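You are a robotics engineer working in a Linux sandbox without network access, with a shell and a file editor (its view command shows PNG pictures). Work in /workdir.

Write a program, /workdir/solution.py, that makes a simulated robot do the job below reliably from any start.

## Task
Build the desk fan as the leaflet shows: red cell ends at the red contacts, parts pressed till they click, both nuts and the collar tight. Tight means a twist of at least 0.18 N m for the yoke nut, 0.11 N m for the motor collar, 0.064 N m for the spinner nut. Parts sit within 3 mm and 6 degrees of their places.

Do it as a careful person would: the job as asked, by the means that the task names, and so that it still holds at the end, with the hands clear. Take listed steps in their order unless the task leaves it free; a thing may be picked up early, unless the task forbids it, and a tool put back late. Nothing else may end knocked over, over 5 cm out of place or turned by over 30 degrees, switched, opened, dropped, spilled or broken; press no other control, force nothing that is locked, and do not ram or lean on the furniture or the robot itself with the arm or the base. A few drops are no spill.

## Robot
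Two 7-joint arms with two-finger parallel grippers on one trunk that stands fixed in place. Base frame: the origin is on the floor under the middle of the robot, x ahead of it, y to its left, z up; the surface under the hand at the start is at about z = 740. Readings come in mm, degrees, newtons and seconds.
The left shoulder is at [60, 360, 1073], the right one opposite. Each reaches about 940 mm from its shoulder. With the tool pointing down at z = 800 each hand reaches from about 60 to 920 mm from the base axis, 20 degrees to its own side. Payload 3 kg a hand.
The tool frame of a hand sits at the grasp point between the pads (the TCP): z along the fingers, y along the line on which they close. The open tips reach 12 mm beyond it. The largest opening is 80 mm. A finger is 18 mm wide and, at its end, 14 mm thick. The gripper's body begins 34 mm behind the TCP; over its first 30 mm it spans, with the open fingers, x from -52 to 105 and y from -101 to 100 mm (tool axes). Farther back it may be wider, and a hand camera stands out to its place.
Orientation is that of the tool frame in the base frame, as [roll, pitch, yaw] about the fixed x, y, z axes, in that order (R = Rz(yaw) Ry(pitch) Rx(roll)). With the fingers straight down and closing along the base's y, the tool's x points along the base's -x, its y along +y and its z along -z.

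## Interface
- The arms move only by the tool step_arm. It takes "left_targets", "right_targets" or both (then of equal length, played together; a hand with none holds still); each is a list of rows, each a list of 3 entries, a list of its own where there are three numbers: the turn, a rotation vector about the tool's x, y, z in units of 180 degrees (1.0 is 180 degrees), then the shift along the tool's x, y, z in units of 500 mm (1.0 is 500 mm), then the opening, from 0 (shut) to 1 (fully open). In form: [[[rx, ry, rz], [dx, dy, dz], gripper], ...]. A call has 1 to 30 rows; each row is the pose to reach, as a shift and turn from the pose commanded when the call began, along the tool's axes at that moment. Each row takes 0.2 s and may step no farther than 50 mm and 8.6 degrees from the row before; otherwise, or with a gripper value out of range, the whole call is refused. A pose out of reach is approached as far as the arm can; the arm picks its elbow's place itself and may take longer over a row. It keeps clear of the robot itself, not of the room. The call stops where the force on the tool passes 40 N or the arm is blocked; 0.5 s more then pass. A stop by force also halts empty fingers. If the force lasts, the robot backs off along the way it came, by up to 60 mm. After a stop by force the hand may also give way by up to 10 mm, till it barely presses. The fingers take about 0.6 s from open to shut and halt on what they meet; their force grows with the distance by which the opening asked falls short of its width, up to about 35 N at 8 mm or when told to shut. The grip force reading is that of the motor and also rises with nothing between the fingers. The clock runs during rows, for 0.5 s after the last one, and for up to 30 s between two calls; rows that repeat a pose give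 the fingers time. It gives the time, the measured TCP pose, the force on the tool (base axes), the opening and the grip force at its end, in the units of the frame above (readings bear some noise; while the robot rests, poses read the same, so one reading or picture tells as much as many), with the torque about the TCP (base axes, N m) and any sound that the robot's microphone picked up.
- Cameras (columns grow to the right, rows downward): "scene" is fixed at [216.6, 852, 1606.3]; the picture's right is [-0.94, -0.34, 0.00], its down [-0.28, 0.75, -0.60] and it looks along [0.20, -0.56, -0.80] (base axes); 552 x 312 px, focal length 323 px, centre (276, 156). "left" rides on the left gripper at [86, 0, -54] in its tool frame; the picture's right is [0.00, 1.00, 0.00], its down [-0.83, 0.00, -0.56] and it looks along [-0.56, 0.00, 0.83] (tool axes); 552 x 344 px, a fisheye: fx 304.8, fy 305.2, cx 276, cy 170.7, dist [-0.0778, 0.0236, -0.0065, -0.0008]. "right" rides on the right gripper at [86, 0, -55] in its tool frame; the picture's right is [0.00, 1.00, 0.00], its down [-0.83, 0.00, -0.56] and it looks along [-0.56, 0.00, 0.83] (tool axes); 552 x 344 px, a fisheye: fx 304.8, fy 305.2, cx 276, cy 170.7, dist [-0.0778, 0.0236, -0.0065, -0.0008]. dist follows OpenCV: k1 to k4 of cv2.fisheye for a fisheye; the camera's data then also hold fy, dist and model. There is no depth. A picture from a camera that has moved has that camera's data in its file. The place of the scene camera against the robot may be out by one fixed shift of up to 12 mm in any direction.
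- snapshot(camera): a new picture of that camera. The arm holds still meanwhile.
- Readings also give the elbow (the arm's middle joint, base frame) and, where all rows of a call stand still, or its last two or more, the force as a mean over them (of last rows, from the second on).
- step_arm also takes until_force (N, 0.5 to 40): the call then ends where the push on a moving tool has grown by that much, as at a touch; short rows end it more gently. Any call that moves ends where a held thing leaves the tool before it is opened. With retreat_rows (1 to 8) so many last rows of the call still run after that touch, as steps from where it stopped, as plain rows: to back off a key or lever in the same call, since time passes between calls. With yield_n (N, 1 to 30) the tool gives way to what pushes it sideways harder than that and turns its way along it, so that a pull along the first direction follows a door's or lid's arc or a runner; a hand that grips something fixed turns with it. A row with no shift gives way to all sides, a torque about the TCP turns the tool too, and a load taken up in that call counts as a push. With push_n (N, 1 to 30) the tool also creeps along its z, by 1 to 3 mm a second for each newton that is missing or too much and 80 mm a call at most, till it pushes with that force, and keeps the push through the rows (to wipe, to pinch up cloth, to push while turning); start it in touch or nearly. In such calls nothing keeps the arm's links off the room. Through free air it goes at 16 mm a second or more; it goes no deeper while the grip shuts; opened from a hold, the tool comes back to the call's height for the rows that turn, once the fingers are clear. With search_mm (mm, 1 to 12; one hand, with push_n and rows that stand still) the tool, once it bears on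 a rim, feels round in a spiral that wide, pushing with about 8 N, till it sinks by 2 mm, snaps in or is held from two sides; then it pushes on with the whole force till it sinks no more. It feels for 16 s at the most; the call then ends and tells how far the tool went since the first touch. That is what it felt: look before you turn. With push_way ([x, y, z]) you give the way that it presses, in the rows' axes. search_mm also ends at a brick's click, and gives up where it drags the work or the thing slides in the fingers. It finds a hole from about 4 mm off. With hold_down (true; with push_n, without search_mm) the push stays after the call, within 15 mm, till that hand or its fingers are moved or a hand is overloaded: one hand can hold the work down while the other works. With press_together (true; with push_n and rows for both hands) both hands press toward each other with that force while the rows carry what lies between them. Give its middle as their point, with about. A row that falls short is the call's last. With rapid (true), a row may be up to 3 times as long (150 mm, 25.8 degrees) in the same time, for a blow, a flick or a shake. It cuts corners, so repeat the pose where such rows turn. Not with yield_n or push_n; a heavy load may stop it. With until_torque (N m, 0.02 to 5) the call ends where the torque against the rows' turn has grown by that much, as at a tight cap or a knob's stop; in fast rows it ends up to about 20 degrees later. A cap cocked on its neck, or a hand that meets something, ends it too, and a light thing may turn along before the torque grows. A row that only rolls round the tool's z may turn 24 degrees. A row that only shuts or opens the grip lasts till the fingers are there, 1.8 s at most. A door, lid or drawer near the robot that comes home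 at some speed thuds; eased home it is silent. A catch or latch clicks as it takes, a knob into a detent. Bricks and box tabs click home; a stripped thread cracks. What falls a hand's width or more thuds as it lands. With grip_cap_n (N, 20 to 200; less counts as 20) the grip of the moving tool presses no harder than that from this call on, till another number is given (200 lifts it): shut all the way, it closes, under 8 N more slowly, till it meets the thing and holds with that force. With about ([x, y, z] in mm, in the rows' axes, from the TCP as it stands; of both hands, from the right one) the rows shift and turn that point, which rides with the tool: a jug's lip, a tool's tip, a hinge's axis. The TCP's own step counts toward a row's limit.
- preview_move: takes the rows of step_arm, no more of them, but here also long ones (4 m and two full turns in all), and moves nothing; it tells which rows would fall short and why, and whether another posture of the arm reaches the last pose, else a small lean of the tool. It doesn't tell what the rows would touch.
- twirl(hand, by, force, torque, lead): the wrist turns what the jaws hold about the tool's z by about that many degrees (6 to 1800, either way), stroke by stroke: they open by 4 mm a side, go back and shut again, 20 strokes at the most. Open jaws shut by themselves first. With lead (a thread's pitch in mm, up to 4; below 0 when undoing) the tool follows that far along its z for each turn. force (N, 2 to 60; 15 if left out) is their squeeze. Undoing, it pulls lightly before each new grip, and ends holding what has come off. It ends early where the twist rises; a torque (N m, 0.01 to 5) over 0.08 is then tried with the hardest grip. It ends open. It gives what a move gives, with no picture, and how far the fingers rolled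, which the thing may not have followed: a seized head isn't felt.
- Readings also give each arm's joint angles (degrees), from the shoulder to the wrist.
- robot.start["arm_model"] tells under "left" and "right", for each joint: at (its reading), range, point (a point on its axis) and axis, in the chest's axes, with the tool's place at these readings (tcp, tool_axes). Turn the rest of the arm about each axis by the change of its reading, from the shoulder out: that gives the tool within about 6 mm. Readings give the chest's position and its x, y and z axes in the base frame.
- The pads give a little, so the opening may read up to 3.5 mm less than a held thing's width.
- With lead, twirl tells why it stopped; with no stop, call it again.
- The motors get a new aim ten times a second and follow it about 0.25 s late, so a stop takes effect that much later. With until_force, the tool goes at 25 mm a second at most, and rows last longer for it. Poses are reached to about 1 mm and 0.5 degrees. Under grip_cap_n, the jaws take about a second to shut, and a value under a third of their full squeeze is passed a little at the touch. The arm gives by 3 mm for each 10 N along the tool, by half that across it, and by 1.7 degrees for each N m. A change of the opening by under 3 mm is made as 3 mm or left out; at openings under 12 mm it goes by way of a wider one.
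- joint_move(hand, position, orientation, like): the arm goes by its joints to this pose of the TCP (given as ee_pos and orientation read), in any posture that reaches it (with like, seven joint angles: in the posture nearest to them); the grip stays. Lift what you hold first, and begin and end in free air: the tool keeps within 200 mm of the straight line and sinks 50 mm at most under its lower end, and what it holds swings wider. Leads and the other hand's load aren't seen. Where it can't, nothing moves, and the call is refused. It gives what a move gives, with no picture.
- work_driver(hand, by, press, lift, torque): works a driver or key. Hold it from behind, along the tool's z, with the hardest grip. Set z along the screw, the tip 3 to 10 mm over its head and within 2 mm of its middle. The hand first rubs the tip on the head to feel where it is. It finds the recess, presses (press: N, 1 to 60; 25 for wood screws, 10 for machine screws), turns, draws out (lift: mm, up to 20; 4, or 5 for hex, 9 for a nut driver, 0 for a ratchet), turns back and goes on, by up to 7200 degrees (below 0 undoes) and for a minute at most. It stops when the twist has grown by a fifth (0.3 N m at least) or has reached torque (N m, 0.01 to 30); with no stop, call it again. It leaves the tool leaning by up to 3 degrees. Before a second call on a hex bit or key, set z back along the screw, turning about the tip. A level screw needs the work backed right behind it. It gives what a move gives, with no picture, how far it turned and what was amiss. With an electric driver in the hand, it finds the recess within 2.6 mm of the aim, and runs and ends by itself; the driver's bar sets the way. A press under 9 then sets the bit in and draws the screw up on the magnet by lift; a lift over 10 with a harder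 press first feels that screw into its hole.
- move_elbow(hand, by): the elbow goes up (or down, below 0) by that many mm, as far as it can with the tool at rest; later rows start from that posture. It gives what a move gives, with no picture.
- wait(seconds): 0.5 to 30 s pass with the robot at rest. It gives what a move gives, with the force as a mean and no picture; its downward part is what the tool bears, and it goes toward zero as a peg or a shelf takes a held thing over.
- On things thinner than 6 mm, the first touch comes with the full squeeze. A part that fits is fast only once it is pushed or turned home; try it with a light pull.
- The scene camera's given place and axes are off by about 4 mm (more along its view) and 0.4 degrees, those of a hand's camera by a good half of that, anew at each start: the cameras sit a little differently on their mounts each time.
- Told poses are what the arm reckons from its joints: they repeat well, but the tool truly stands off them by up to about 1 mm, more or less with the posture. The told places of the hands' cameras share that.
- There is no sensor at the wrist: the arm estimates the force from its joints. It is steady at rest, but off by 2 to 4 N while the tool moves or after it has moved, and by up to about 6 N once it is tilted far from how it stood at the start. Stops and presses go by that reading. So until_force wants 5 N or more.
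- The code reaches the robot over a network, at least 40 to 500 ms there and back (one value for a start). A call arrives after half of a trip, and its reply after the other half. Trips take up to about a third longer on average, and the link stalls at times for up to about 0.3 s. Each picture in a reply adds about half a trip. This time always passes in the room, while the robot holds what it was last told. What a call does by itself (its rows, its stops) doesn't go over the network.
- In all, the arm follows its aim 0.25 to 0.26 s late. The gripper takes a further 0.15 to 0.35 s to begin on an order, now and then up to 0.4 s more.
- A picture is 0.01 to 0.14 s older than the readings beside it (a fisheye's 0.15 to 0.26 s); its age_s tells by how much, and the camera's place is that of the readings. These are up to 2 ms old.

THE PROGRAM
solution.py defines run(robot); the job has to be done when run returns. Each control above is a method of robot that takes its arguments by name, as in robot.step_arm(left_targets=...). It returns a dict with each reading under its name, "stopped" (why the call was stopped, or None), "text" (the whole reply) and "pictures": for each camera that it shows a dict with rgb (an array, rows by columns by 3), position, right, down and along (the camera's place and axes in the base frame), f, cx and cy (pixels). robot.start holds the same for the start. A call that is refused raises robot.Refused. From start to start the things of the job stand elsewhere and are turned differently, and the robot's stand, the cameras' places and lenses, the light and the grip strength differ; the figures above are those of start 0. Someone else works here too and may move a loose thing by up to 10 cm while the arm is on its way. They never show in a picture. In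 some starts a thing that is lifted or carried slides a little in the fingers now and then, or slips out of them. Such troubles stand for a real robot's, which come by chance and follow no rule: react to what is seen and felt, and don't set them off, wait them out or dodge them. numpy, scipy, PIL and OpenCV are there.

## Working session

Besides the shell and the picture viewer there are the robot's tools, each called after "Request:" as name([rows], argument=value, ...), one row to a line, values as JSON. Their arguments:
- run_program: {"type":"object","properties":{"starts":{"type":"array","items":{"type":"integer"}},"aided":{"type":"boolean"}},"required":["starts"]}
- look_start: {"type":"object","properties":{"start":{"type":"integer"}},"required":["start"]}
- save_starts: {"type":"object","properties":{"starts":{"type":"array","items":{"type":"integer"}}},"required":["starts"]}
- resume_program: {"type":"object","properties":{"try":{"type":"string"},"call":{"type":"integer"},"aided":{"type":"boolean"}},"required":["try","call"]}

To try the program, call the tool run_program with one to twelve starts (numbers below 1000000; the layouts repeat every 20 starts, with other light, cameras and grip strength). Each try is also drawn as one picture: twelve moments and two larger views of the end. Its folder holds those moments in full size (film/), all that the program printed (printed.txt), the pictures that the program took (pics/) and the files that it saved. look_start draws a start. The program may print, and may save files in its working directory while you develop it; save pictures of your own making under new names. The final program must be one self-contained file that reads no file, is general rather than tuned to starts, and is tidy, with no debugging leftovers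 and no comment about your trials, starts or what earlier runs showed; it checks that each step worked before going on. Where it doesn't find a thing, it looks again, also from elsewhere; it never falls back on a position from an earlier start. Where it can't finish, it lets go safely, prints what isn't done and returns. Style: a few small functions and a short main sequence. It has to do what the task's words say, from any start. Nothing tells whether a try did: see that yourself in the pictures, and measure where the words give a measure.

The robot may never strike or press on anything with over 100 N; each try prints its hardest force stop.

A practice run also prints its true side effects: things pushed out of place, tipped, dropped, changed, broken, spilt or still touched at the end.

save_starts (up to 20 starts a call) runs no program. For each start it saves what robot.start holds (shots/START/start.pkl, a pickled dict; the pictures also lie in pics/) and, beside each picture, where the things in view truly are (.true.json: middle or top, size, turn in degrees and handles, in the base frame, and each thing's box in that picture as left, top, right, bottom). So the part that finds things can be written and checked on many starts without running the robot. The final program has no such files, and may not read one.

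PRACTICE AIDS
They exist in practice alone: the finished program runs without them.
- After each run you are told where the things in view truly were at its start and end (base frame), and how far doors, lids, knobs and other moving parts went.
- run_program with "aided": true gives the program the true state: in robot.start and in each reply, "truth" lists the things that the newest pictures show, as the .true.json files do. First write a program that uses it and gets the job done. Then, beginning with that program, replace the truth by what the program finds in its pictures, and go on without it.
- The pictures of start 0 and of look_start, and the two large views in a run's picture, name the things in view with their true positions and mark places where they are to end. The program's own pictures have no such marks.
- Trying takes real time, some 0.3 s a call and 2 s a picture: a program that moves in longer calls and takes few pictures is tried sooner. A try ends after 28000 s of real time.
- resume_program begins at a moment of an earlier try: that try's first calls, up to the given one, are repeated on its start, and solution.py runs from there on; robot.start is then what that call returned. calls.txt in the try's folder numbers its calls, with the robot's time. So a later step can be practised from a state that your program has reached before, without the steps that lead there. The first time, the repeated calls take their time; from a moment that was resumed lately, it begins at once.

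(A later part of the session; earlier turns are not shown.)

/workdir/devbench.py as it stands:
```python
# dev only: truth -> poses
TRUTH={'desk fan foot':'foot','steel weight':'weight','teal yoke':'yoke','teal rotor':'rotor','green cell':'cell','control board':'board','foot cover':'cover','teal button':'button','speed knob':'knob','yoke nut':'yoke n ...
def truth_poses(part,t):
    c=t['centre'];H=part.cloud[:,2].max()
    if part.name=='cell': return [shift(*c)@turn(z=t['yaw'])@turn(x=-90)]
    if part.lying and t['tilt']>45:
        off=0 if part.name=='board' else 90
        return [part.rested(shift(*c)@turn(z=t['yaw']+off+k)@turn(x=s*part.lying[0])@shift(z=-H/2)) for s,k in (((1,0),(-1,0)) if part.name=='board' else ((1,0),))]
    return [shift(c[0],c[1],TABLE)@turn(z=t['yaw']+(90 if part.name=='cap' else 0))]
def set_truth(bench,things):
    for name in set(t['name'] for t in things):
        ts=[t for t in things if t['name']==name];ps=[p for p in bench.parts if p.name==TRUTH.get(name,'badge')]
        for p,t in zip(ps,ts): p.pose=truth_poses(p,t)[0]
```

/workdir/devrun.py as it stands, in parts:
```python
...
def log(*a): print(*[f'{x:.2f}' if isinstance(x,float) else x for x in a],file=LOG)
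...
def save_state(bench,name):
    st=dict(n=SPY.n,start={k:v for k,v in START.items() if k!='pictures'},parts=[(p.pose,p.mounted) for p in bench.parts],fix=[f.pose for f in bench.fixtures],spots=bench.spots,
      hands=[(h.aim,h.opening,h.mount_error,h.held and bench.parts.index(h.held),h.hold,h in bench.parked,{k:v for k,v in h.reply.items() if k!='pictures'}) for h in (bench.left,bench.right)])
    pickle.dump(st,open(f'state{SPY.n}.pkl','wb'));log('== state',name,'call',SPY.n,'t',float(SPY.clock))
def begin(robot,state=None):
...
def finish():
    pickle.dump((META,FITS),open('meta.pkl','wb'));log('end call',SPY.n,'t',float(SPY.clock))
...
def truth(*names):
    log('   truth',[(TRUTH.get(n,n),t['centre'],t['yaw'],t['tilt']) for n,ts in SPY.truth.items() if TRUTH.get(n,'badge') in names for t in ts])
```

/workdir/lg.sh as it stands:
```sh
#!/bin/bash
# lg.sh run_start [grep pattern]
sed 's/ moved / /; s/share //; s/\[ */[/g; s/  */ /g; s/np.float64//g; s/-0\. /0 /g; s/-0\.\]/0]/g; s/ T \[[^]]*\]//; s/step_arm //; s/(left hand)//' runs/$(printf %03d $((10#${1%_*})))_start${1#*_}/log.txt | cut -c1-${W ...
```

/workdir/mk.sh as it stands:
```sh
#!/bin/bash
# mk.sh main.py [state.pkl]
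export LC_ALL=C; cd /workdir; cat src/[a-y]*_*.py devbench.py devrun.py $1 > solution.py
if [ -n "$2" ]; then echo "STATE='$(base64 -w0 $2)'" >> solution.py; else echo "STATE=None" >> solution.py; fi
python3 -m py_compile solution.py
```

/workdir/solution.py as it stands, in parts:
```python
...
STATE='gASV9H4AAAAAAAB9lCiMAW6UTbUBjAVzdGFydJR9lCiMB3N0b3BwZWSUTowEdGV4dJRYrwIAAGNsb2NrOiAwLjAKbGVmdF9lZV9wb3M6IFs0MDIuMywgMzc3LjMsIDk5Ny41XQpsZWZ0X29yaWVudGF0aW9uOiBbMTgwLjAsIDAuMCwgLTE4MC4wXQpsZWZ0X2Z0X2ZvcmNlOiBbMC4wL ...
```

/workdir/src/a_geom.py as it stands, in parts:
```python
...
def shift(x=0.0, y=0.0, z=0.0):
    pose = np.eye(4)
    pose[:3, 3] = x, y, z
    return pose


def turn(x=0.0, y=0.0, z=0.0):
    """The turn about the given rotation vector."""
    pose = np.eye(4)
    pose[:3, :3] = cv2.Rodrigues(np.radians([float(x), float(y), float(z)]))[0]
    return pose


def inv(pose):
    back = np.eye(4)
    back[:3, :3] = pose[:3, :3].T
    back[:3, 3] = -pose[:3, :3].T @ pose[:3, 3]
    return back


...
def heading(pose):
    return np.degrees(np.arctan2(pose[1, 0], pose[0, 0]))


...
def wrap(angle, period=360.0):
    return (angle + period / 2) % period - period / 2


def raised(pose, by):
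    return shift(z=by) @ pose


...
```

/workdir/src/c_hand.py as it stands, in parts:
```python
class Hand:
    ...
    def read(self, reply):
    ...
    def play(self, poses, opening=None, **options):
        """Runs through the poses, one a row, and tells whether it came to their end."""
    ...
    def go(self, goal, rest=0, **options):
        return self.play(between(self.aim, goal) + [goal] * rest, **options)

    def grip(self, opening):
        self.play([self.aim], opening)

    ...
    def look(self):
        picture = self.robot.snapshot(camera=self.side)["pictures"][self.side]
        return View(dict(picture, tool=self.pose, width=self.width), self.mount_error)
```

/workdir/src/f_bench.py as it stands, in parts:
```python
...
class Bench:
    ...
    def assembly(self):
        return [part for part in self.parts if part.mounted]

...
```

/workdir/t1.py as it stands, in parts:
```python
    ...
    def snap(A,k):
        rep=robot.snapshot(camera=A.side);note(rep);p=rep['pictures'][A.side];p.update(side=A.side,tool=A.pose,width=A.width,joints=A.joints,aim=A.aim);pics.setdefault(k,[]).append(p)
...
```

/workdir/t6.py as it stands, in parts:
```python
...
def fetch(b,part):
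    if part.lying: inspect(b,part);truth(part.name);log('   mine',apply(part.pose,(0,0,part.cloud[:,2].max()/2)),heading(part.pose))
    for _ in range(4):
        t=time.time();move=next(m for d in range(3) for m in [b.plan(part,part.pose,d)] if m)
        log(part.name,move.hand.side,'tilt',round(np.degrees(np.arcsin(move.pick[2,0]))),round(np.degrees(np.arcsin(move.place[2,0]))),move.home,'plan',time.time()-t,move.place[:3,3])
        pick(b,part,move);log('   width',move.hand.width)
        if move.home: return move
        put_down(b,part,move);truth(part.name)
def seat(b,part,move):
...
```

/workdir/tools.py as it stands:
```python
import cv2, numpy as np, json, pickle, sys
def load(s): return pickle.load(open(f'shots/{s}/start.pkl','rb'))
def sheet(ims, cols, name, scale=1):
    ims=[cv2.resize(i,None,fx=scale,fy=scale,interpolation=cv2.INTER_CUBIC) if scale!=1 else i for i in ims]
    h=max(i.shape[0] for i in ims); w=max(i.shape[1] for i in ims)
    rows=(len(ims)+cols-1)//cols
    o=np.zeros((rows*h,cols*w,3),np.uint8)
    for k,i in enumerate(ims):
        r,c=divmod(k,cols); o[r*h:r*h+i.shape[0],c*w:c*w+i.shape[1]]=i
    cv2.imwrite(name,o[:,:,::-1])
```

```bash
cd /workdir && W=260 ./lg.sh 21_29
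```

```text
[('foot', array([493. , 227. , 740.7])), ('board', array([537.2, 225.5, 749.4])), ('cell', array([487.8, 192.2, 754.1])), ('cell', array([490.2, 262.1, 754.1])), ('weight', array([493. , 227. , 744.9])), ('cover', array([493. , 227. , 752.9])), ('button', arra
== state before drum call 438 t 765.20
drum left tilt 0 0 True plan 0.01 [562. 224.6 865.6]
 fit 440 drum 1 0.78 [-0.5 -1.3 -1.3] [0 0 -0.1]
 width 2.80
 fit 447 drum 1 0.75 [-0.2 0.2 0.4] [-0.6 0.3 0.2]
 fit 447 foot 10 0.69 [0. -0.9 0.3] [0 0 1.8]
 lined off [0. 0 -0.8] rot [0.1 0.5 0.2] F [-1. -0.1 -0.4] w 2.80
 truth [('foot', [493.0, 227.0, 769.0], 88.0, 0), ('drum', [493.0, 227.0, 865.0], -90.0, 0)]
== state lined drum call 450 t 782.40
 # 451 {'stopped': 'row 1 : touch'}
 lowered off [0. -0.4 2. ] rot [0.1 0.3 0.1] F [-2. 2.4 -1.6] w 2.80
 truth [('drum', [493.0, 226.0, 842.0], -90.0, 1)]
 seat [-0.4 0.3 37. ]
 fit 456 foot 10 0.75 [0.3 0. 0.1] [0 0. -0.1]
 fit 456 drum 1 0.85 [0. -0.5 1.9] [0 0. 0]
 truth [('foot', [493.0, 227.0, 769.0], 88.0, 0), ('drum', [493.0, 226.0, 841.0], -90.0, 0)]
 mine [493.3 226.1 741.2] 89.78
== state before cap call 456 t 789.30
 inspect cap 1 [((0.38), 94, 0), ((0.38), 95, 0), ((0.7), 96, 90), ((0.71), 96, 90), ((0.35), -88, 90), ((0.32), -87, 90)]
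 truth [('cap', [663.0, -26.0, 747.0], 158.0, 90), ('cap', [380.0, 200.0, 747.0], 7.0, 90)]
 mine [378.3 199.5 747.5] 96.38
cap right tilt -30 -30 False plan 0.69 [457.9 -104.2 756.8]
 fit 462 cap 1 0.93 [4.2 -2.8 -0.5] [0 0. 1.2]
 width 30.50
 fit 471 cap 1 0.70 [-0.6 0.3 0.9] [0.1 -1.9 -0.1]
 fit 477 cap 1 0.72 [1.2 -4.3 -0.5] [0. 0. 1.]
 truth [('cap', [663.0, -26.0, 747.0], 158.0, 90), ('cap', [451.0, -105.0, 747.0], 7.0, 90)]
cap left tilt 45 -33 False plan 0.18 [435.9 -106.8 759.6]
 fit 482 cap 1 0.94 [-3.4 3.3 0.1] [0. 0 -0.4]
 width 30.50
 fit 489 cap 1 0.51 [0.2 -0.1 0.6] [0.1 -3.3 -0.2]
 fit 495 cap 1 0.86 [-1.1 -0.5 -0.1] [0 0 -0.6]
 truth [('cap', [663.0, -26.0, 747.0], 158.0, 90), ('cap', [442.0, -106.0, 751.0], -172.0, 0)]
cap left tilt 0 0 True plan 0.02 [493. 144.1 871.4]
 fit 497 cap 1 0.91 [1.5 0.7 0 ] [0. 0 1.1]
 width 30.80
 fit 504 cap 1 0.75 [0.4 -0.4 -0.2] [-0.1 0.7 0. ]
 fit 504 foot 11 0.61 [0.1 -0.3 1.3] [0 0 -0.2]
 lined off [0.5 0.1 -0.1] rot [-0.1 0.1 -0.2] F [-0.6 1.3 -0.9] w 30.80
 truth [('foot', [493.0, 227.0, 769.0], 88.0, 0), ('cap', [663.0, -26.0, 747.0], 158.0, 90), ('cap', [494.0, 143.0, 881.0], -91.0, 1)]
== state lined cap call 507 t 880.30
 # 508 {'stopped': 'row 1 : touch'}
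 lowered off [0.7 0.3 13.7] rot [-0.1 0.1 -0.2] F [-0.7 1.2 0. ] w 30.80
 truth [('cap', [663.0, -26.0, 747.0], 158.0, 90), ('cap', [494.0, 143.0, 879.0], -91.0, 1)]
 push 8 off [0.2 1.1 8.4] rot [0 0.2 -0.1] F [0.5 2.7 -0.5] w 30.80
 # 511 {'heard': 'snap'}
 push 15 off [1.2 -0.5 0.6] rot [0.2 0.2 -0.1] F [-3.8 1.3 14.5] w 30.80
 truth [('cap', [663.0, -26.0, 747.0], 158.0, 90), ('cap', [494.0, 142.0, 866.0], -91.0, 0)]
 seat [-82. -1. 84.7]
 fit 517 foot 11 0.92 [-0.7 -0.4 0.5] [0 0 -0.2]
 fit 517 cap 1 0.63 [2.1 0.4 0 ] [0. 0. 0]
 truth [('foot', [493.0, 225.0, 769.0], 89.0, 0), ('cap', [663.0, -26.0, 747.0], 158.0, 90), ('cap', [494.0, 143.0, 867.0], -90.0, 0)]
 mine [492.7 225.4 743. ] 89.29
== state before cap call 517 t 891.40
 inspect cap 3 [((0.14), 61, 0), ((0.19), 79, 0), ((0.14), 62, 90), ((0.13), 81, 90), ((0.25), -111, 90), ((0.15), -103, 90)]
 truth [('cap', [663.0, -26.0, 747.0], 158.0, 90), ('cap', [494.0, 143.0, 867.0], -90.0, 0)]
 mine [665.7 -28.8 748.6] -110.96
cap left tilt -15 51 False plan 0.17 [442.1 -106. 760.9]
 fit 527 cap 1 0.84 [-3.8 2.5 0 ] [0. 0 -1.3]
 width 30.50
 fit 534 cap 1 0.69 [0.8 0.1 0.4] [0 -0.4 0 ]
 # 536 {'stopped': 'row 1 : touch'}
 fit 540 cap 1 0.68 [1.3 0. 0. ] [0 0. 0.8]
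 truth [('cap', [443.0, -106.0, 751.0], -21.0, 0)]
cap left tilt 0 0 True plan 0.01 [493.7 307.4 873.2]
 fit 542 cap 1 0.80 [-1. -0.2 0. ] [0. 0. -1.6]
 width 30.50
 fit 549 cap 1 0.78 [-0.6 0. 1.3] [0. -0.9 -0.1]
 fit 549 foot 12 0.67 [0.5 -0.1 -1.1] [0 0. 1.7]
 lined off [-0.7 0.5 0.4] rot [0. 0. 0.] F [-1.9 1.9 0.7] w 30.50
 truth [('foot', [493.0, 225.0, 769.0], 89.0, 0), ('cap', [491.0, 309.0, 882.0], -89.0, 1), ('cap', [494.0, 143.0, 867.0], -90.0, 0)]
== state lined cap call 552 t 959.40
 # 553 {'stopped': 'row 1 : touch'}
 lowered off [-0.2 -0.2 11.6] rot [0. 0. 0.] F [-1.5 -0.8 -1. ] w 30.50
 truth [('cap', [492.0, 308.0, 877.0], -89.0, 1)]
 push 8 off [0.6 0.1 1.9] rot [-0.1 0. 0.1] F [-1.4 -1. 8.1] w 30.50
 # 556 {'heard': 'snap, snap'}
 push 15 off [0.6 0.3 0.6] rot [-0.2 -0.1 0. ] F [-3.6 -0.8 14.5] w 30.50
 truth [('cap', [492.0, 308.0, 866.0], -89.0, 1)]
 seat [82.3 -0.7 84.6]
 fit 562 foot 12 0.75 [-0.2 0.4 1.1] [0. 0 -0.6]
 fit 562 cap 1 0.85 [0 0.2 0.3] [0. 0. 0.]
 truth [('foot', [493.0, 226.0, 769.0], 89.0, 0), ('cap', [492.0, 308.0, 866.0], -89.0, 0), ('cap', [493.0, 144.0, 866.0], -91.0, 0)]
 mine [493. 225.8 742.9] 90.30
== state before motor call 562 t 970.20
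 inspect motor 3 [((0.14), 152, 90), ((0.03), -32, 90)]
 truth [('motor', [549.0, -206.0, 756.0], 62.0, 90)]
 mine [551.3 -208.5 756. ] 152.23
motor left tilt 45 -33 False plan 0.16 [443. -106. 761.9]
 fit 573 motor 1 0.55 [-2.3 2.9 0 ] [0 0. -0.5]
 width 31.20
 fit 580 motor 1 0.67 [-0.9 0 0.9] [0 1.8 0. ]
 fit 586 motor 1 0.53 [-2.6 -0.1 -0.7] [0 0 -0.3]
 truth [('motor', [441.0, -105.0, 772.0], -178.0, 0)]
motor left tilt 0 0 True plan 0.02 [493. 225.8 842.8]
 fit 588 motor 1 0.49 [1.7 1.1 -0.3] [0. 0. 0]
 width 30.50
 fit 595 motor 1 0.64 [-1.5 0.2 0.5] [0.2 1.6 0 ]
 fit 595 foot 13 0.67 [0 -0.3 -0.5] [0. 0 0.1]
 lined off [0.2 0.2 0. ] rot [-0.3 0.1 -0.1] F [-0.3 1.2 -2.1] w 30.50
 truth [('foot', [493.0, 226.0, 769.0], 89.0, 0), ('motor', [493.0, 227.0, 863.0], -179.0, 2)]
== state lined motor call 598 t 1039.60
 # 599 {'stopped': 'row 1 : touch', 'heard': 'snap'}
 lowered off [-0.3 -0.7 0.6] rot [-0.3 0.2 -0.1] F [-0.5 -0.2 -3.1] w 30.50
 truth [('motor', [493.0, 226.0, 842.0], -180.0, 0)]
 seat [-0.9 0.4 3.6]
 fit 604 foot 13 0.67 [0.3 0.6 0 ] [0 0 0]
 fit 604 motor 1 0.55 [-0.8 -1.3 -1. ] [0. 0 0.]
 truth [('foot', [493.0, 226.0, 769.0], 89.0, 0), ('motor', [493.0, 226.0, 842.0], -180.0, 0)]
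 mine [493.2 226. 742.4] 90.40
== state before collar call 604 t 1046.30
collar left tilt 0 0 True plan 0.04 [493.2 226. 843.3]
 fit 606 collar 1 0.73 [-0.3 3.3 -0.1] [0 0. 0]
 width 50.00
 fit 613 collar 1 0.65 [0.9 -0.1 0.3] [-0.1 -1. 0. ]
 fit 613 foot 14 0.64 [-0.1 0 -0.1] [0 0 0.1]
 lined off [-0.3 0.4 -0.6] rot [-0.2 0.1 0.4] F [-0.6 2.9 0.5] w 50.00
 truth [('foot', [493.0, 226.0, 769.0], 89.0, 0), ('collar', [493.0, 227.0, 840.0], -3.0, 1)]
== state lined collar call 616 t 1065.00
Traceback (most recent call last):
 File "solution.py", line 1148, in run
 seat(b,part,fetch(b,part))
 ~~~~^^^^^^^^^^^^^^^^^^^^^^
 File "solution.py", line 1126, in seat
 if part.twist: raise Trouble('screw')
 ^^^^^^^^^^^^^^^^^^^^^^
<run_path>.Trouble: screw
end call 616 t 1065.00
```

View /workdir/runs/021_start29/film.png

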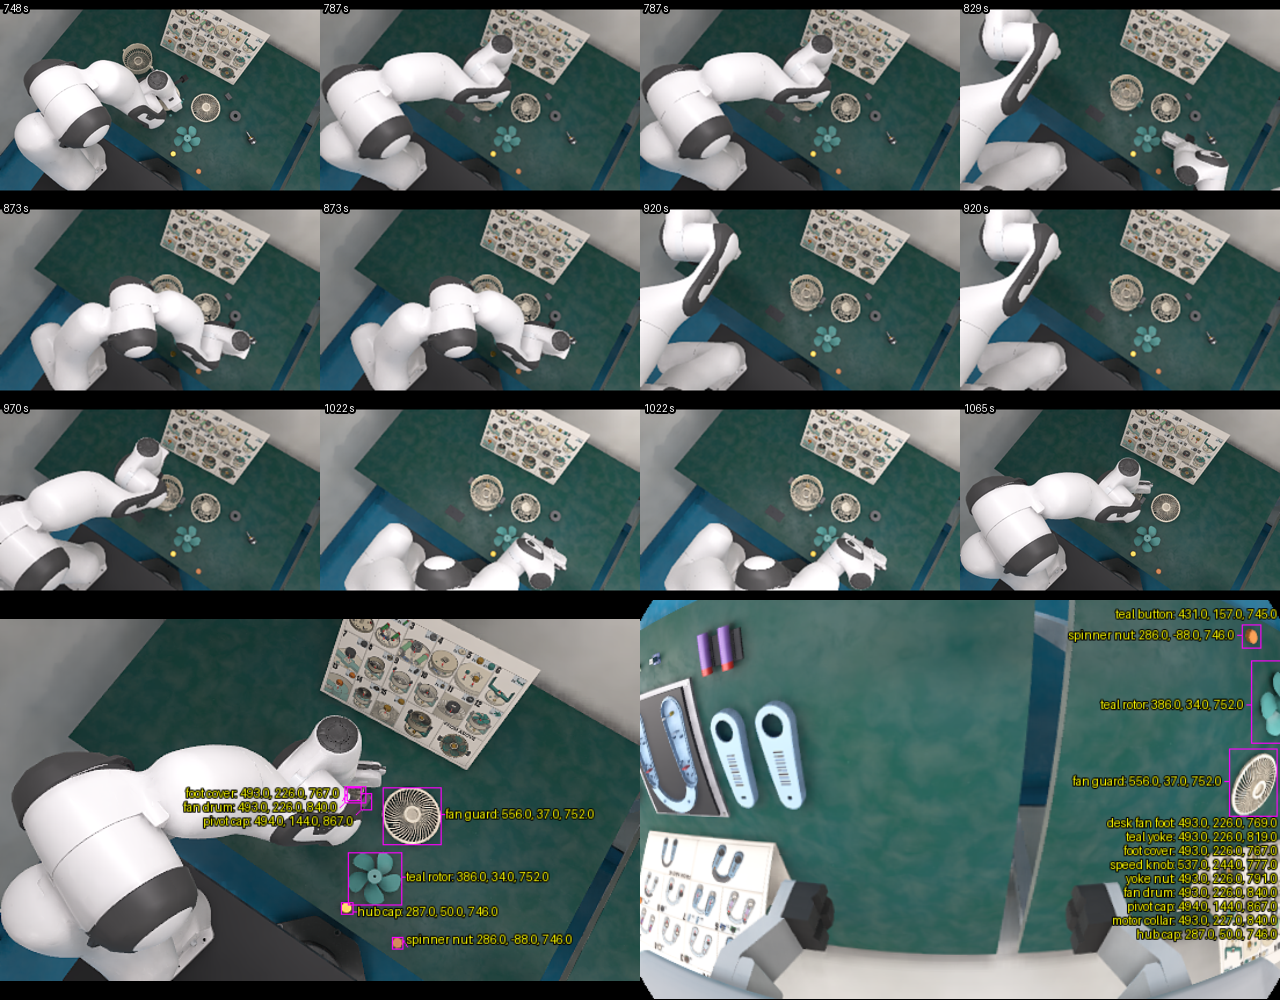

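```bash
cd /workdir
cat > t7.py <<'EOF'
def spun(tool,centre,angle): return shift(*centre)@turn(z=angle)@shift(*-centre)@tool
def tr(): return [(t['centre'],t['yaw'],t['tilt']) for n in ('motor collar','desk fan foot','fan motor','fan drum') for t in SPY.truth[n]]
def run(robot):
    b=begin(robot,STATE);hand=b.left;part=hand.held
    try:
        log(hand.joints,hand.chain.range[6],hand.chain.sense)
        def roll(by): n=int(np.ceil(abs(by)/23));return [hand.aim@turn(z=by*(k+1)/n) for k in range(n)]
        j=hand.joints[6];hand.play(roll(-20)+roll(-20)[-1:]);log(hand.joints);s=np.sign(j-hand.joints[6])
        lo,hi=(hand.chain.range[6]+[12,-12])[::int(s)]
        hand.play(roll((lo-hand.joints[6])*s));log(hand.joints,hand.pose[:3,3],hand.force)
        hand.go(raised(hand.aim,-15),until_force=5);hand.look();log('touch',hand.pose[:3,3],hand.force,hand.torque,tr())
        for k in range(30):
            if (hi-hand.joints[6])*s<70:
                hand.grip(60);hand.look();log('open',hand.pose[:3,3],hand.force,hand.torque,tr());save_state(b,'open')
                hand.play(roll((lo-hand.joints[6])*s));hand.grip(0);log('shut',hand.width,hand.force,hand.torque)
            A=roll(69);p0=hand.pose;xy=hand.aim[:2,3]
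            hand.play(A+A[-1:]*2,push_n=4);hand.aim=shift(0,0,hand.pose[2,3]-A[-1][2,3]-1)@A[-1]
            hand.look();log(k,round(heading(hand.pose@inv(p0))),hand.pose[:3,3],hand.force,np.round(hand.torque*100),hand.width,tr())
            if abs(hand.torque[2])>0.3: break
        save_state(b,'end')
    except Exception: log(traceback.format_exc())
    finish()
EOF
./mk.sh t7.py runs/021_start29/state616.pkl
```

```text
(no output)
```

Request:
resume_program(try="021_start29", call=616, aided=true)

```text
start 29: the program ran to its end; ended at 1075 s after 8 calls; force stops 0; side effects: desk collar is still touched; picture: runs/022_start29/film.png
truly, at the start (base frame, mm): desk fan foot middle [517.0, 248.0, 769.0], turned 174.0 degrees; steel weight middle [355.0, 576.0, 750.0], turned -66.0 degrees; teal yoke middle [419.0, 659.0, 789.0], turned 177.0 degrees; teal rotor middle [386.0, 34.0, 752.0], turned -90.0 degrees; green cell middle [344.0, 326.0, 754.0], turned -91.0 degrees; green cell middle [343.0, 282.0, 754.0], turned -91.0 degrees; control board middle [310.0, 194.0, 746.0], turned 32.0 degrees; foot cover middle [377.0, 448.0, 755.0], turned -101.0 degrees; teal button middle [431.0, 138.0, 745.0], turned 74.0 degrees; speed knob middle [364.0, -174.0, 746.0], turned -61.0 degrees; yoke nut middle [398.0, -109.0, 749.0], turned -88.0 degrees; fan drum middle [569.0, 441.0, 774.0], turned -89.0 degrees; pivot cap middle [663.0, -26.0, 747.0], turned 158.0 degrees; pivot cap middle [380.0, 200.0, 747.0], turned 7.0 degrees; fan motor middle [549.0, -206.0, 756.0], turned 62.0 degrees; motor collar middle [597.0, -100.0, 750.0], turned -124.0 degrees
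truly, at the end (base frame, mm): desk fan foot middle [492.0, 227.0, 769.0], turned 88.0 degrees; teal yoke middle [492.0, 227.0, 819.0], turned 90.0 degrees; teal rotor middle [386.0, 34.0, 752.0], turned -90.0 degrees; foot cover middle [492.0, 227.0, 767.0], turned 88.0 degrees; teal button middle [431.0, 157.0, 745.0], turned 176.0 degrees; speed knob middle [537.0, 244.0, 777.0], turned 27.0 degrees; yoke nut middle [492.0, 227.0, 791.0], turned 70.0 degrees; fan drum middle [492.0, 227.0, 840.0], turned -90.0 degrees; pivot cap middle [492.0, 309.0, 866.0], turned -90.0 degrees; pivot cap middle [492.0, 145.0, 867.0], turned -91.0 degrees; fan motor middle [492.0, 227.0, 844.0], turned 177.0 degrees; motor collar middle [492.0, 227.0, 834.0], turned -78.0 degrees; spinner nut middle [286.0, -88.0, 746.0], turned -92.0 degrees; fan guard middle [556.0, 37.0, 752.0], turned -2.0 degrees; hub cap middle [287.0, 50.0, 746.0], turned 67.0 degrees; cell cradle middle [344.0, 305.0, 744.0], turned -92.0 degrees
```

```bash
cd /workdir && W=260 ./lg.sh 22_29
```

```text
[24.1 8.4 -6.7 146. 4.5 26.4 44.2] [-209. 119.] -1.00
[25.5 8.2 -8.1 146.1 5.4 26.5 63.2]
[30. 8.3 -12.3 146.3 6.8 26.2 105.8] [492.4 226.8 855.8] [-1.5 1.9 -1.7]
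 # 619 {'stopped': 'row 1 : touch'}
touch [492.9 226.4 851.4] [-0.8 0.5 -3.9] [-0.1 -0.4 0.2] [([493.0, 226.0, 835.0], 60.0, 0), ([492.0, 226.0, 769.0], 89.0, 0), ([492.0, 226.0, 844.0], 177.0, 0), ([493.0, 226.0, 840.0], -90.0, 0)]
0 -69 [492.6 226.8 850.9] [-1.5 1.7 3.6] [-16. 1. 15.] 50.00 [([492.0, 227.0, 835.0], -9.0, 0), ([492.0, 227.0, 769.0], 88.0, 0), ([492.0, 227.0, 844.0], 177.0, 0), ([492.0, 227.0, 840.0], -90.0, 0)]
1 -69 [492.7 226.8 850.3] [-2.9 1.1 5.1] [-3. -31. 32.] 50.00 [([492.0, 227.0, 834.0], -78.0, 0), ([492.0, 227.0, 769.0], 88.0, 0), ([492.0, 227.0, 844.0], 177.0, 0), ([492.0, 227.0, 840.0], -90.0, 0)]
== state end call 624 t 1074.30
end call 624 t 1074.30
```

```bash
cd /workdir && cat runs/022_start29/detail.txt | cut -c1-220; tail -12 runs/021_start29/detail.txt | cut -c1-220; python3 - <<'EOF'
from tools import *
ims=[cv2.imread(f'runs/{r}_start29/p{n:04d}.png')[:,:,::-1] for r,n in (('021',598),('021',600),('021',604),('021',616),('022',620),('022',624))]
sheet(ims,3,'v/a.png')
EOF
```

```text
617 1067.7 step_arm l 2  [492.4, 226.5, 855.9] [179.8, -1.5, -129.5] F [-0.1, 2.0, -1.0] T [-0.24, -0.06, 0.1] w 50.0 37.5 
618 1068.7 step_arm l 2  [492.4, 226.8, 855.8] [179.2, -1.0, -85.9] F [-1.5, 1.9, -1.7] T [-0.3, -0.21, 0.16] w 50.0 37.1 
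619 1069.9 step_arm l 1 {'until_force': 5} [492.9, 226.4, 851.4] [179.4, -1.0, -85.5] F [-0.8, 0.5, -3.9] T [-0.08, -0.38, 0.18] w 50.0 37.4 {'stopped': 'row 1 (left hand): touch'}
621 1072.2 step_arm l 5 {'push_n': 4} [492.6, 226.8, 850.9] [-180.0, -1.5, -154.9] F [-1.5, 1.7, 3.6] T [-0.16, 0.01, 0.15] w 50.0 37.2 
623 1074.3 step_arm l 5 {'push_n': 4} [492.7, 226.8, 850.3] [-179.1, 0.1, 136.3] F [-2.9, 1.1, 5.1] T [-0.03, -0.31, 0.32] w 50.0 37.1 
601 1043.6 step_arm l 1  [493.6, 226.8, 844.5] [179.7, 1.6, 75.4] F [-0.7, 1.6, -1.2] T [-0.24, -0.19, 0.16] w 36.5 0.1 
602 1044.5 step_arm l 1  [493.4, 227.6, 884.0] [179.7, 1.6, 75.4] F [-0.9, 0.8, -0.3] T [0.01, -0.18, 0.02] w 36.5 0.1 
603 1046.3 step_arm l 3  [493.4, 227.2, 899.1] [179.6, 1.6, 75.4] F [-0.9, 1.0, -0.5] T [-0.03, -0.2, 0.06] w 80.0 0.1 
605 1050.4 step_arm l 15  [598.7, -101.9, 819.9] [179.7, -0.3, 90.0] F [-0.4, 2.4, -0.7] T [-0.25, -0.21, 0.07] w 61.0 0.0 
607 1051.6 step_arm l 1  [598.2, -98.9, 800.7] [179.7, -0.2, 90.0] F [-0.7, 0.6, -1.1] T [-0.08, -0.09, 0.07] w 61.0 0.0 
608 1053.4 step_arm l 1 {'until_force': 9} [598.2, -99.2, 771.1] [179.7, -0.3, 90.1] F [-0.1, 0.5, -0.2] T [-0.02, 0.03, 0.2] w 61.0 0.1 
609 1054.4 step_arm l 1 {'until_force': 9} [597.6, -99.6, 765.9] [-179.9, 0.0, 90.0] F [-0.9, 0.8, -1.0] T [-0.06, -0.07, 0.08] w 61.0 0.1 
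610 1056.1 step_arm l 1  [597.6, -99.5, 765.6] [-179.9, 0.0, 90.0] F [-0.9, 0.8, -0.9] T [-0.06, -0.07, 0.08] w 50.0 36.9 
611 1057.0 step_arm l 1  [597.5, -99.3, 794.5] [-179.8, -0.1, 90.1] F [0.5, 1.0, -0.9] T [-0.14, -0.15, 0.06] w 50.0 36.9 
612 1062.4 step_arm l 23  [494.3, 226.6, 875.6] [179.7, 0.5, -149.6] F [-0.5, 0.8, -0.5] T [-0.1, -0.2, 0.08] w 50.0 36.7 
614 1064.0 step_arm l 1 {'until_force': 9} [494.4, 226.7, 863.7] [179.8, -0.4, -149.6] F [-0.1, 0.0, 0.5] T [-0.03, -0.1, 0.07] w 50.0 37.0 
615 1065.0 step_arm l 1 {'until_force': 9} [493.2, 226.8, 854.7] [-179.8, -1.2, -149.1] F [-0.6, 2.9, 0.5] T [-0.27, -0.03, 0.25] w 50.0 36.5 
```

View /workdir/v/a.png

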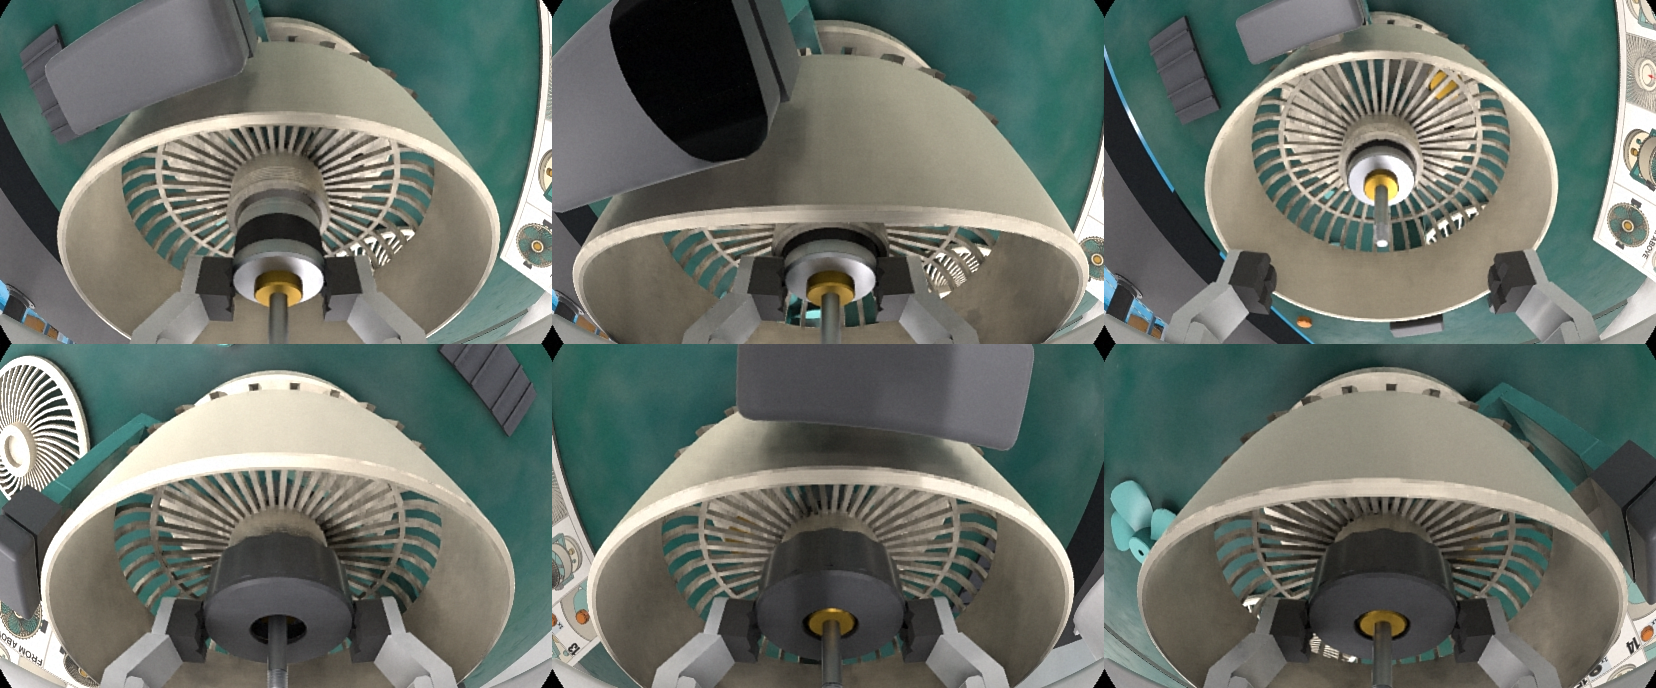

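```bash
cd /workdir && cat > t7.py <<'EOF'
def spun(tool,centre,angle): return shift(*centre)@turn(z=angle)@shift(*-centre)@tool
def tr(): return [(t['centre'],t['yaw'],t['tilt']) for n in ('motor collar','desk fan foot','fan motor','fan drum') for t in SPY.truth[n]]
def run(robot):
    b=begin(robot,STATE);hand=b.left;part=hand.held
    try:
        hand.look();log(tr(),SPY.truth['fan motor'])
        hand.go(raised(hand.aim,-15),until_force=5);hand.look();log('touch',hand.pose[:3,3],hand.force,hand.torque,tr())
        for k in range(10):
            r=hand.read(hand.robot.twirl(hand='left',by=360,torque=.2,lead=2));hand.aim=hand.pose;hand.opening=hand.width
            hand.look();log(k,hand.pose[:3,3],hand.force,np.round(hand.torque*100),hand.width,hand.joints[6],tr())
            save_state(b,'end')
            if k==0: log(r['text'][:300])
            if r['stopped']: break
    except Exception: log(traceback.format_exc())
    finish()
EOF
./mk.sh t7.py runs/021_start29/state616.pkl
```

```text
(no output)
```

Request:
resume_program(try="021_start29", call=616, aided=true)

```text
start 29: the program ran to its end; ended at 1164 s after 11 calls; force stops 0; side effects: none; picture: runs/023_start29/film.png
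truly, at the start (base frame, mm): desk fan foot middle [517.0, 248.0, 769.0], turned 174.0 degrees; steel weight middle [355.0, 576.0, 750.0], turned -66.0 degrees; teal yoke middle [419.0, 659.0, 789.0], turned 177.0 degrees; teal rotor middle [386.0, 34.0, 752.0], turned -90.0 degrees; green cell middle [344.0, 326.0, 754.0], turned -91.0 degrees; green cell middle [343.0, 282.0, 754.0], turned -91.0 degrees; control board middle [310.0, 194.0, 746.0], turned 32.0 degrees; foot cover middle [377.0, 448.0, 755.0], turned -101.0 degrees; teal button middle [431.0, 138.0, 745.0], turned 74.0 degrees; speed knob middle [364.0, -174.0, 746.0], turned -61.0 degrees; yoke nut middle [398.0, -109.0, 749.0], turned -88.0 degrees; fan drum middle [569.0, 441.0, 774.0], turned -89.0 degrees; pivot cap middle [663.0, -26.0, 747.0], turned 158.0 degrees; pivot cap middle [380.0, 200.0, 747.0], turned 7.0 degrees; fan motor middle [549.0, -206.0, 756.0], turned 62.0 degrees; motor collar middle [597.0, -100.0, 750.0], turned -124.0 degrees
truly, at the end (base frame, mm): desk fan foot middle [486.0, 227.0, 769.0], turned 69.0 degrees; teal yoke middle [486.0, 227.0, 819.0], turned 71.0 degrees; teal rotor middle [386.0, 34.0, 752.0], turned -90.0 degrees; foot cover middle [486.0, 227.0, 767.0], turned 69.0 degrees; teal button middle [431.0, 157.0, 745.0], turned 176.0 degrees; speed knob middle [534.0, 229.0, 777.0], turned 8.0 degrees; yoke nut middle [486.0, 227.0, 791.0], turned 51.0 degrees; fan drum middle [486.0, 227.0, 840.0], turned -109.0 degrees; pivot cap middle [513.0, 304.0, 866.0], turned -109.0 degrees; pivot cap middle [459.0, 149.0, 866.0], turned -110.0 degrees; fan motor middle [486.0, 227.0, 842.0], turned 56.0 degrees; motor collar middle [486.0, 227.0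, 830.0], turned -23.0 degrees; spinner nut middle [286.0, -88.0, 746.0], turned -92.0 degrees; fan guard middle [556.0, 37.0, 752.0], turned -2.0 degrees; hub cap middle [287.0, 50.0, 746.0], turned 67.0 degrees; cell cradle middle [344.0, 305.0, 744.0], turned -92.0 degrees
```

```bash
cd /workdir && W=460 ./lg.sh 23_29
```

```text
[([492.0, 226.0, 839.0], -4.0, 1), ([493.0, 226.0, 769.0], 89.0, 0), ([493.0, 226.0, 844.0], 178.0, 0), ([493.0, 226.0, 840.0], -89.0, 0)] [{'name': 'fan motor', 'centre': [493.0, 226.0, 844.0], 'size': [32.0, 32.0, 65.0], 'yaw': 178.0, 'tilt': 0, 'foot_top_z': [811.0, 876.0]}]
 # 618 {'stopped': 'row 1 : touch'}
touch [492.8 225.9 851.3] [-0.2 2. -1.5] [-0.3 -0.1 0.1] [([493.0, 226.0, 835.0], -4.0, 0), ([493.0, 226.0, 769.0], 89.0, 0), ([493.0, 226.0, 844.0], 178.0, 0), ([493.0, 226.0, 840.0], -89.0, 0)]
 # 620 twirl {'fingers rolled': 360.0, 'strokes': 3}
0 [492.3 225.8 849.7] [-0.4 1. -0.2] [-18. -4. 8.] 64.50 -130.10 [([492.0, 226.0, 833.0], -4.0, 0), ([492.0, 226.0, 769.0], 88.0, 0), ([492.0, 226.0, 844.0], 178.0, 0), ([492.0, 226.0, 840.0], -90.0, 0)]
== state end call 621 t 1088.80
clock: 1088.8
left_ee_pos: [492.3, 225.8, 849.7]
left_orientation: [179.7, 1.4, 30.3]
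left_ft_force: [-0.4, 1.0, -0.2]
left_mean force: [-0.2, 0.88, -0.32]
left_torque: [-0.18, -0.04, 0.08]
left_gripper_width: 64.5
left_gripper_force: 0.0
left_joint angles: [-1.7, 9.6, 17.8, 146.1, -4.1, 25.5, -130.
 # 622 twirl {'fingers rolled': 360.0, 'strokes': 4}
1 [489.5 225.6 848.4] [0.3 1.3 -0.5] [-21. 0. 16.] 64.50 -122.00 [([490.0, 226.0, 832.0], -4.0, 0), ([490.0, 226.0, 769.0], 86.0, 0), ([490.0, 226.0, 844.0], 176.0, 0), ([490.0, 226.0, 840.0], -93.0, 0)]
== state end call 623 t 1119.30
 # 624 twirl {'heard': 'snap', 'fingers rolled': 360.0, 'strokes': 4}
2 [486.9 225.6 846.8] [0.6 0.3 -0.4] [1. -4. 21.] 64.50 -121.50 [([487.0, 227.0, 830.0], -3.0, 0), ([487.0, 227.0, 769.0], 82.0, 0), ([487.0, 227.0, 842.0], 68.0, 0), ([487.0, 227.0, 840.0], -97.0, 0)]
== state end call 625 t 1149.70
 # 626 twirl {'stopped': 't the wrist rose to the torque asked for', 'fingers rolled': 13.0, 'strokes': 2}
3 [486.8 226.8 846.6] [-0.5 1. -1.8] [-1. -3. 11.] 64.50 -139.40 [([486.0, 227.0, 830.0], -23.0, 0), ([486.0, 227.0, 769.0], 69.0, 0), ([486.0, 227.0, 842.0], 56.0, 0), ([486.0, 227.0, 840.0], -109.0, 0)]
== state end call 627 t 1163.50
end call 627 t 1163.50
```

```bash
cd /workdir
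sed -n '1,/^def run/p' t6.py | sed '$d' > t6lib.py
cat t6lib.py - > t7.py <<'EOF'
def tr(): return [(t['centre'],t['yaw'],t['tilt']) for n in ('motor collar','desk fan foot','fan motor') for t in SPY.truth[n]]
def sync(b):
    b.left.look();t=SPY.truth['desk fan foot'][0];c=b.foot.pose[:3,3];m=shift(*t['centre'][:2],740.4)@turn(z=t['yaw']-heading(b.foot.pose))@shift(*-c)
    for p in b.assembly(): p.pose=m@p.pose
def run(robot):
    b=begin(robot,STATE);hand=b.left;part=hand.held
    try:
        def roll(a): return hand.aim@turn(z=a)
        def stroke(by,push):
            hand.grip(0);A=[roll(by/2),roll(by)];t0=hand.torque[2];p0=hand.pose;back=hand.aim
            hand.play([hand.aim]*3+A+[A[-1]]*3,**({'push_n':push} if push else {}));t1=hand.torque[2];F=hand.force;a=heading(hand.pose@inv(p0));z=hand.pose[2,3]
            hand.aim=hand.pose
            hand.play([raised(hand.aim,push*.3)]);t2=hand.torque[2]
            hand.grip(60);t3=hand.torque[2];hand.go(back);hand.look();log('stroke',by,push,'turned',a,'F',F,'Tz',t0,t1,t2,t3,'z',z,hand.pose[2,3],tr())
        for push in (0,0,5,10,15,20): stroke(22,push)
        hand.held=None;hand.go(raised(hand.aim,70),2,opening=80);sync(b)
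        names={p.name:p for p in b.parts}
        names['drum'].seat=shift(z=37);names['motor'].seat=shift(z=3.5);names['collar'].seat=shift(z=13.5)
        for p in b.parts[1:]:
            if p.mounted or p is part: p.pose=p.home;p.mounted=True
        log([(p.name,round(p.pose[2,3],1)) for p in b.assembly()])
        for part in b.parts[1:]:
            if part.mounted: continue
            save_state(b,'before '+part.name)
            if part.name=='rotor': part.press=15
            seat(b,part,fetch(b,part))
    except Exception: log(traceback.format_exc())
    finish()
EOF
./mk.sh t7.py runs/023_start29/state627.pkl
```

```text
(no output)
```

Request:
resume_program(try="023_start29", call=627, aided=true)

```text
start 29: the program ran to its end; ended at 1263 s after 74 calls; force stops 0; side effects: desk spinner is still touched; picture: runs/024_start29/film.png
truly, at the start (base frame, mm): desk fan foot middle [517.0, 248.0, 769.0], turned 174.0 degrees; steel weight middle [355.0, 576.0, 750.0], turned -66.0 degrees; teal yoke middle [419.0, 659.0, 789.0], turned 177.0 degrees; teal rotor middle [386.0, 34.0, 752.0], turned -90.0 degrees; green cell middle [344.0, 326.0, 754.0], turned -91.0 degrees; green cell middle [343.0, 282.0, 754.0], turned -91.0 degrees; control board middle [310.0, 194.0, 746.0], turned 32.0 degrees; foot cover middle [377.0, 448.0, 755.0], turned -101.0 degrees; teal button middle [431.0, 138.0, 745.0], turned 74.0 degrees; speed knob middle [364.0, -174.0, 746.0], turned -61.0 degrees; yoke nut middle [398.0, -109.0, 749.0], turned -88.0 degrees; fan drum middle [569.0, 441.0, 774.0], turned -89.0 degrees; pivot cap middle [663.0, -26.0, 747.0], turned 158.0 degrees; pivot cap middle [380.0, 200.0, 747.0], turned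 7.0 degrees; fan motor middle [549.0, -206.0, 756.0], turned 62.0 degrees; motor collar middle [597.0, -100.0, 750.0], turned -124.0 degrees
truly, at the end (base frame, mm): desk fan foot middle [487.0, 226.0, 769.0], turned -56.0 degrees; teal yoke middle [487.0, 226.0, 819.0], turned -55.0 degrees; teal rotor middle [489.0, 222.0, 855.0], turned -144.0 degrees; foot cover middle [487.0, 226.0, 767.0], turned -57.0 degrees; teal button middle [431.0, 157.0, 745.0], turned 176.0 degrees; speed knob middle [461.0, 185.0, 777.0], turned -118.0 degrees; yoke nut middle [487.0, 226.0, 791.0], turned -74.0 degrees; fan drum middle [487.0, 226.0, 840.0], turned 125.0 degrees; pivot cap middle [534.0, 159.0, 866.0], turned 125.0 degrees; pivot cap middle [440.0, 292.0, 866.0], turned 124.0 degrees; fan motor middle [487.0, 226.0, 842.0], turned -70.0 degrees; motor collar middle [487.0, 226.0, 830.0], turned -149.0 degrees; spinner nut middle [485.0, 225.0, 884.0], turned -147.0 degrees; fan guard middle [556.0, 37.0, 752.0], turned -2.0 degrees; hub cap middle [287.0, 50.0, 746.0], turned 67.0 degrees; cell cradle middle [344.0, 305.0, 744.0], turned -92.0 degrees
```

```bash
cd /workdir && W=360 ./lg.sh 24_29
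```

```text
stroke 22 0 turned -21.89 F [-2.2 1.8 -0.4] Tz 0.10 0.23 0.22 0.03 z 846.60 846.40 [([485.0, 227.0, 830.0], -45.0, 0), ([485.0, 227.0, 769.0], 48.0, 0), ([485.0, 227.0, 842.0], 34.0, 0)]
stroke 22 0 turned -21.69 F [-2.5 2.4 -1.1] Tz 0.17 0.18 0.16 -0.08 z 846.50 847.30 [([485.0, 228.0, 830.0], -67.0, 0), ([485.0, 228.0, 769.0], 26.0, 0), ([485.0, 228.0, 842.0], 12.0, 0)]
stroke 22 5 turned -21.59 F [-0.1 1.3 4.6] Tz 0.14 0.35 0.33 0.17 z 846.20 845.00 [([486.0, 226.0, 830.0], -89.0, 0), ([486.0, 226.0, 769.0], 4.0, 0), ([486.0, 226.0, 842.0], -10.0, 0)]
stroke 22 10 turned -21.29 F [-1.2 1.5 10.6] Tz 0.15 0.60 0.50 0.18 z 844.50 842.50 [([486.0, 227.0, 830.0], -110.0, 0), ([486.0, 227.0, 769.0], -17.0, 0), ([486.0, 227.0, 842.0], -31.0, 0)]
stroke 22 15 turned -20.87 F [-4.1 4.4 17.2] Tz 0.03 0.67 0.39 0.05 z 842.10 841.60 [([486.0, 226.0, 830.0], -131.0, 0), ([486.0, 226.0, 769.0], -38.0, 0), ([486.0, 226.0, 842.0], -52.0, 0)]
stroke 22 20 turned -20.48 F [-2.3 1.9 21.5] Tz 0.17 0.91 0.45 0.15 z 840.80 840.80 [([487.0, 226.0, 830.0], -149.0, 0), ([487.0, 226.0, 769.0], -56.0, 0), ([487.0, 226.0, 842.0], -70.0, 0)]
[('foot', (740.4)), ('board', (749.8)), ('cell', (753.8)), ('cell', (753.8)), ('weight', (745.6)), ('cover', (752.6)), ('button', (771.5)), ('knob', (771.1)), ('yoke', (768.6)), ('yoke nut', (781.0)), ('drum', (805.6)), ('cap', (852.6)), ('cap', (852.6)), ('motor', (809.1)), ('collar', (819.1))]
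== state before rotor call 665 t 1212.70
rotor left tilt 0 0 True plan 0.03 [487. 226. 872.1]
 fit 667 rotor 1 0.86 [-2.8 5.3 0.1] [0 0 0.]
 width 31.50
 fit 674 rotor 1 0.78 [1. 0.2 0.3] [0. -0.5 0. ]
 fit 674 foot 15 0.71 [0. -0.7 1.5] [0 0. 1.5]
 lined off [-0.5 -0.5 0.5] rot [-0.1 0.2 0.2] F [-0.5 0.6 -0.9] w 31.50
 truth [('foot', [487.0, 226.0, 769.0], -56.0, 0), ('rotor', [487.0, 221.0, 890.0], -144.0, 1)]
== state lined rotor call 677 t 1229.70
 # 678 {'stopped': 'row 1 : touch'}
 lowered off [0.2 0. 28.8] rot [0 0.1 0.2] F [1.4 0.9 -1.2] w 31.50
 truth [('rotor', [488.0, 222.0, 885.0], -144.0, 1)]
 push 8 off [0.9 0.6 20.7] rot [-0.1 -0.1 0.2] F [1.8 2.6 0.2] w 31.50
 push 15 off [1.2 1. 4. ] rot [-0.1 -0.1 0.3] F [2. 2.7 0.9] w 31.50
 push 22 off [1.2 0.5 -2.2] rot [0.1 -0.2 0.3] F [-3.3 6.1 22.5] w 31.50
 push 30 off [1.4 0.3 -2.6] rot [0.1 -0.2 0.3] F [-5.8 7.1 28.6] w 31.50
 truth [('rotor', [489.0, 222.0, 855.0], -144.0, 0)]
 seat [0.6 1.5 31.4]
 fit 689 foot 15 0.68 [0.3 -0.2 0.3] [0. 0. -0.2]
 fit 689 rotor 1 0.95 [1.1 0.7 -1.7] [0 0. 0.]
 truth [('foot', [487.0, 226.0, 769.0], -56.0, 0), ('rotor', [489.0, 222.0, 855.0], -144.0, 0)]
 mine [487.3 225.1 742.2] -54.66
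== state before spinner nut call 689 t 1244.90
spinner nut left tilt 0 0 True plan 0.02 [487.3 225.1 883.4]
 fit 691 spinner nut 1 0.81 [-1.4 4. 0. ] [0. 0. 0]
 width 22.50
 fit 698 spinner nut 1 0.74 [0.8 0.1 0.2] [0. -0.5 0 ]
 fit 698 foot 16 0.63 [0.1 -0.2 0.1] [0 0. -0.1]
 lined off [0.7 0.6 -0.6] rot [0.1 -0.1 -0.2] F [-0.3 2. 0.3] w 22.50
 truth [('foot', [487.0, 226.0, 769.0], -56.0, 0), ('spinner nut', [485.0, 225.0, 884.0], -147.0, 1)]
== state lined spinner nut call 701 t 1262.40
Traceback (most recent call last):
 File "solution.py", line 1165, in run
 seat(b,part,fetch(b,part))
 ~~~~^^^^^^^^^^^^^^^^^^^^^^
 File "solution.py", line 1126, in seat
 if part.twist: raise Trouble('screw')
 ^^^^^^^^^^^^^^^^^^^^^^
<run_path>.Trouble: screw
end call 701 t 1262.40
```

```bash
cd /workdir
cat t6lib.py - > t7.py <<'EOF'
def tr(): return [(t['centre'],t['yaw'],t['tilt']) for n in ('spinner nut','desk fan foot','fan motor','teal rotor') for t in SPY.truth[n]]
def run(robot):
    b=begin(robot,STATE);hand=b.left;part=hand.held
    try:
        def roll(by): n=int(np.ceil(abs(by)/23));return [hand.aim@turn(z=by*(k+1)/n) for k in range(n)]
        lo,hi=hand.chain.range[6][::-1]+[-15,15];s=-1
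        hand.play(roll((lo-hand.joints[6])*s));log(hand.joints,hand.pose[:3,3],hand.force)
        hand.go(raised(hand.aim,-15),until_force=5);hand.look();log('touch',hand.pose[:3,3],hand.force,hand.torque,tr())
        y0=SPY.truth['desk fan foot'][0]['yaw']
        for k in range(50):
            if (hi-hand.joints[6])*s<70:
                hand.grip(32);hand.look();log('open',hand.pose[:3,3],hand.force,hand.torque,tr());save_state(b,'open')
                hand.play(roll((lo-hand.joints[6])*s));hand.grip(0)
            A=roll(69);p0=hand.pose
            hand.play(A+A[-1:]*2,push_n=3);hand.aim=shift(0,0,hand.pose[2,3]-A[-1][2,3]-.5)@A[-1]
            hand.look();log(k,round(heading(hand.pose@inv(p0))),hand.pose[:3,3],hand.force,np.round(hand.torque*100),hand.width,tr())
            y=SPY.truth['desk fan foot'][0]['yaw']
            if abs(wrap(y-y0))>6 or hand.reply.get('heard'): break
            y0=y
        save_state(b,'end')
    except Exception: log(traceback.format_exc())
    finish()
EOF
./mk.sh t7.py runs/024_start29/state701.pkl
```

```text
(no output)
```

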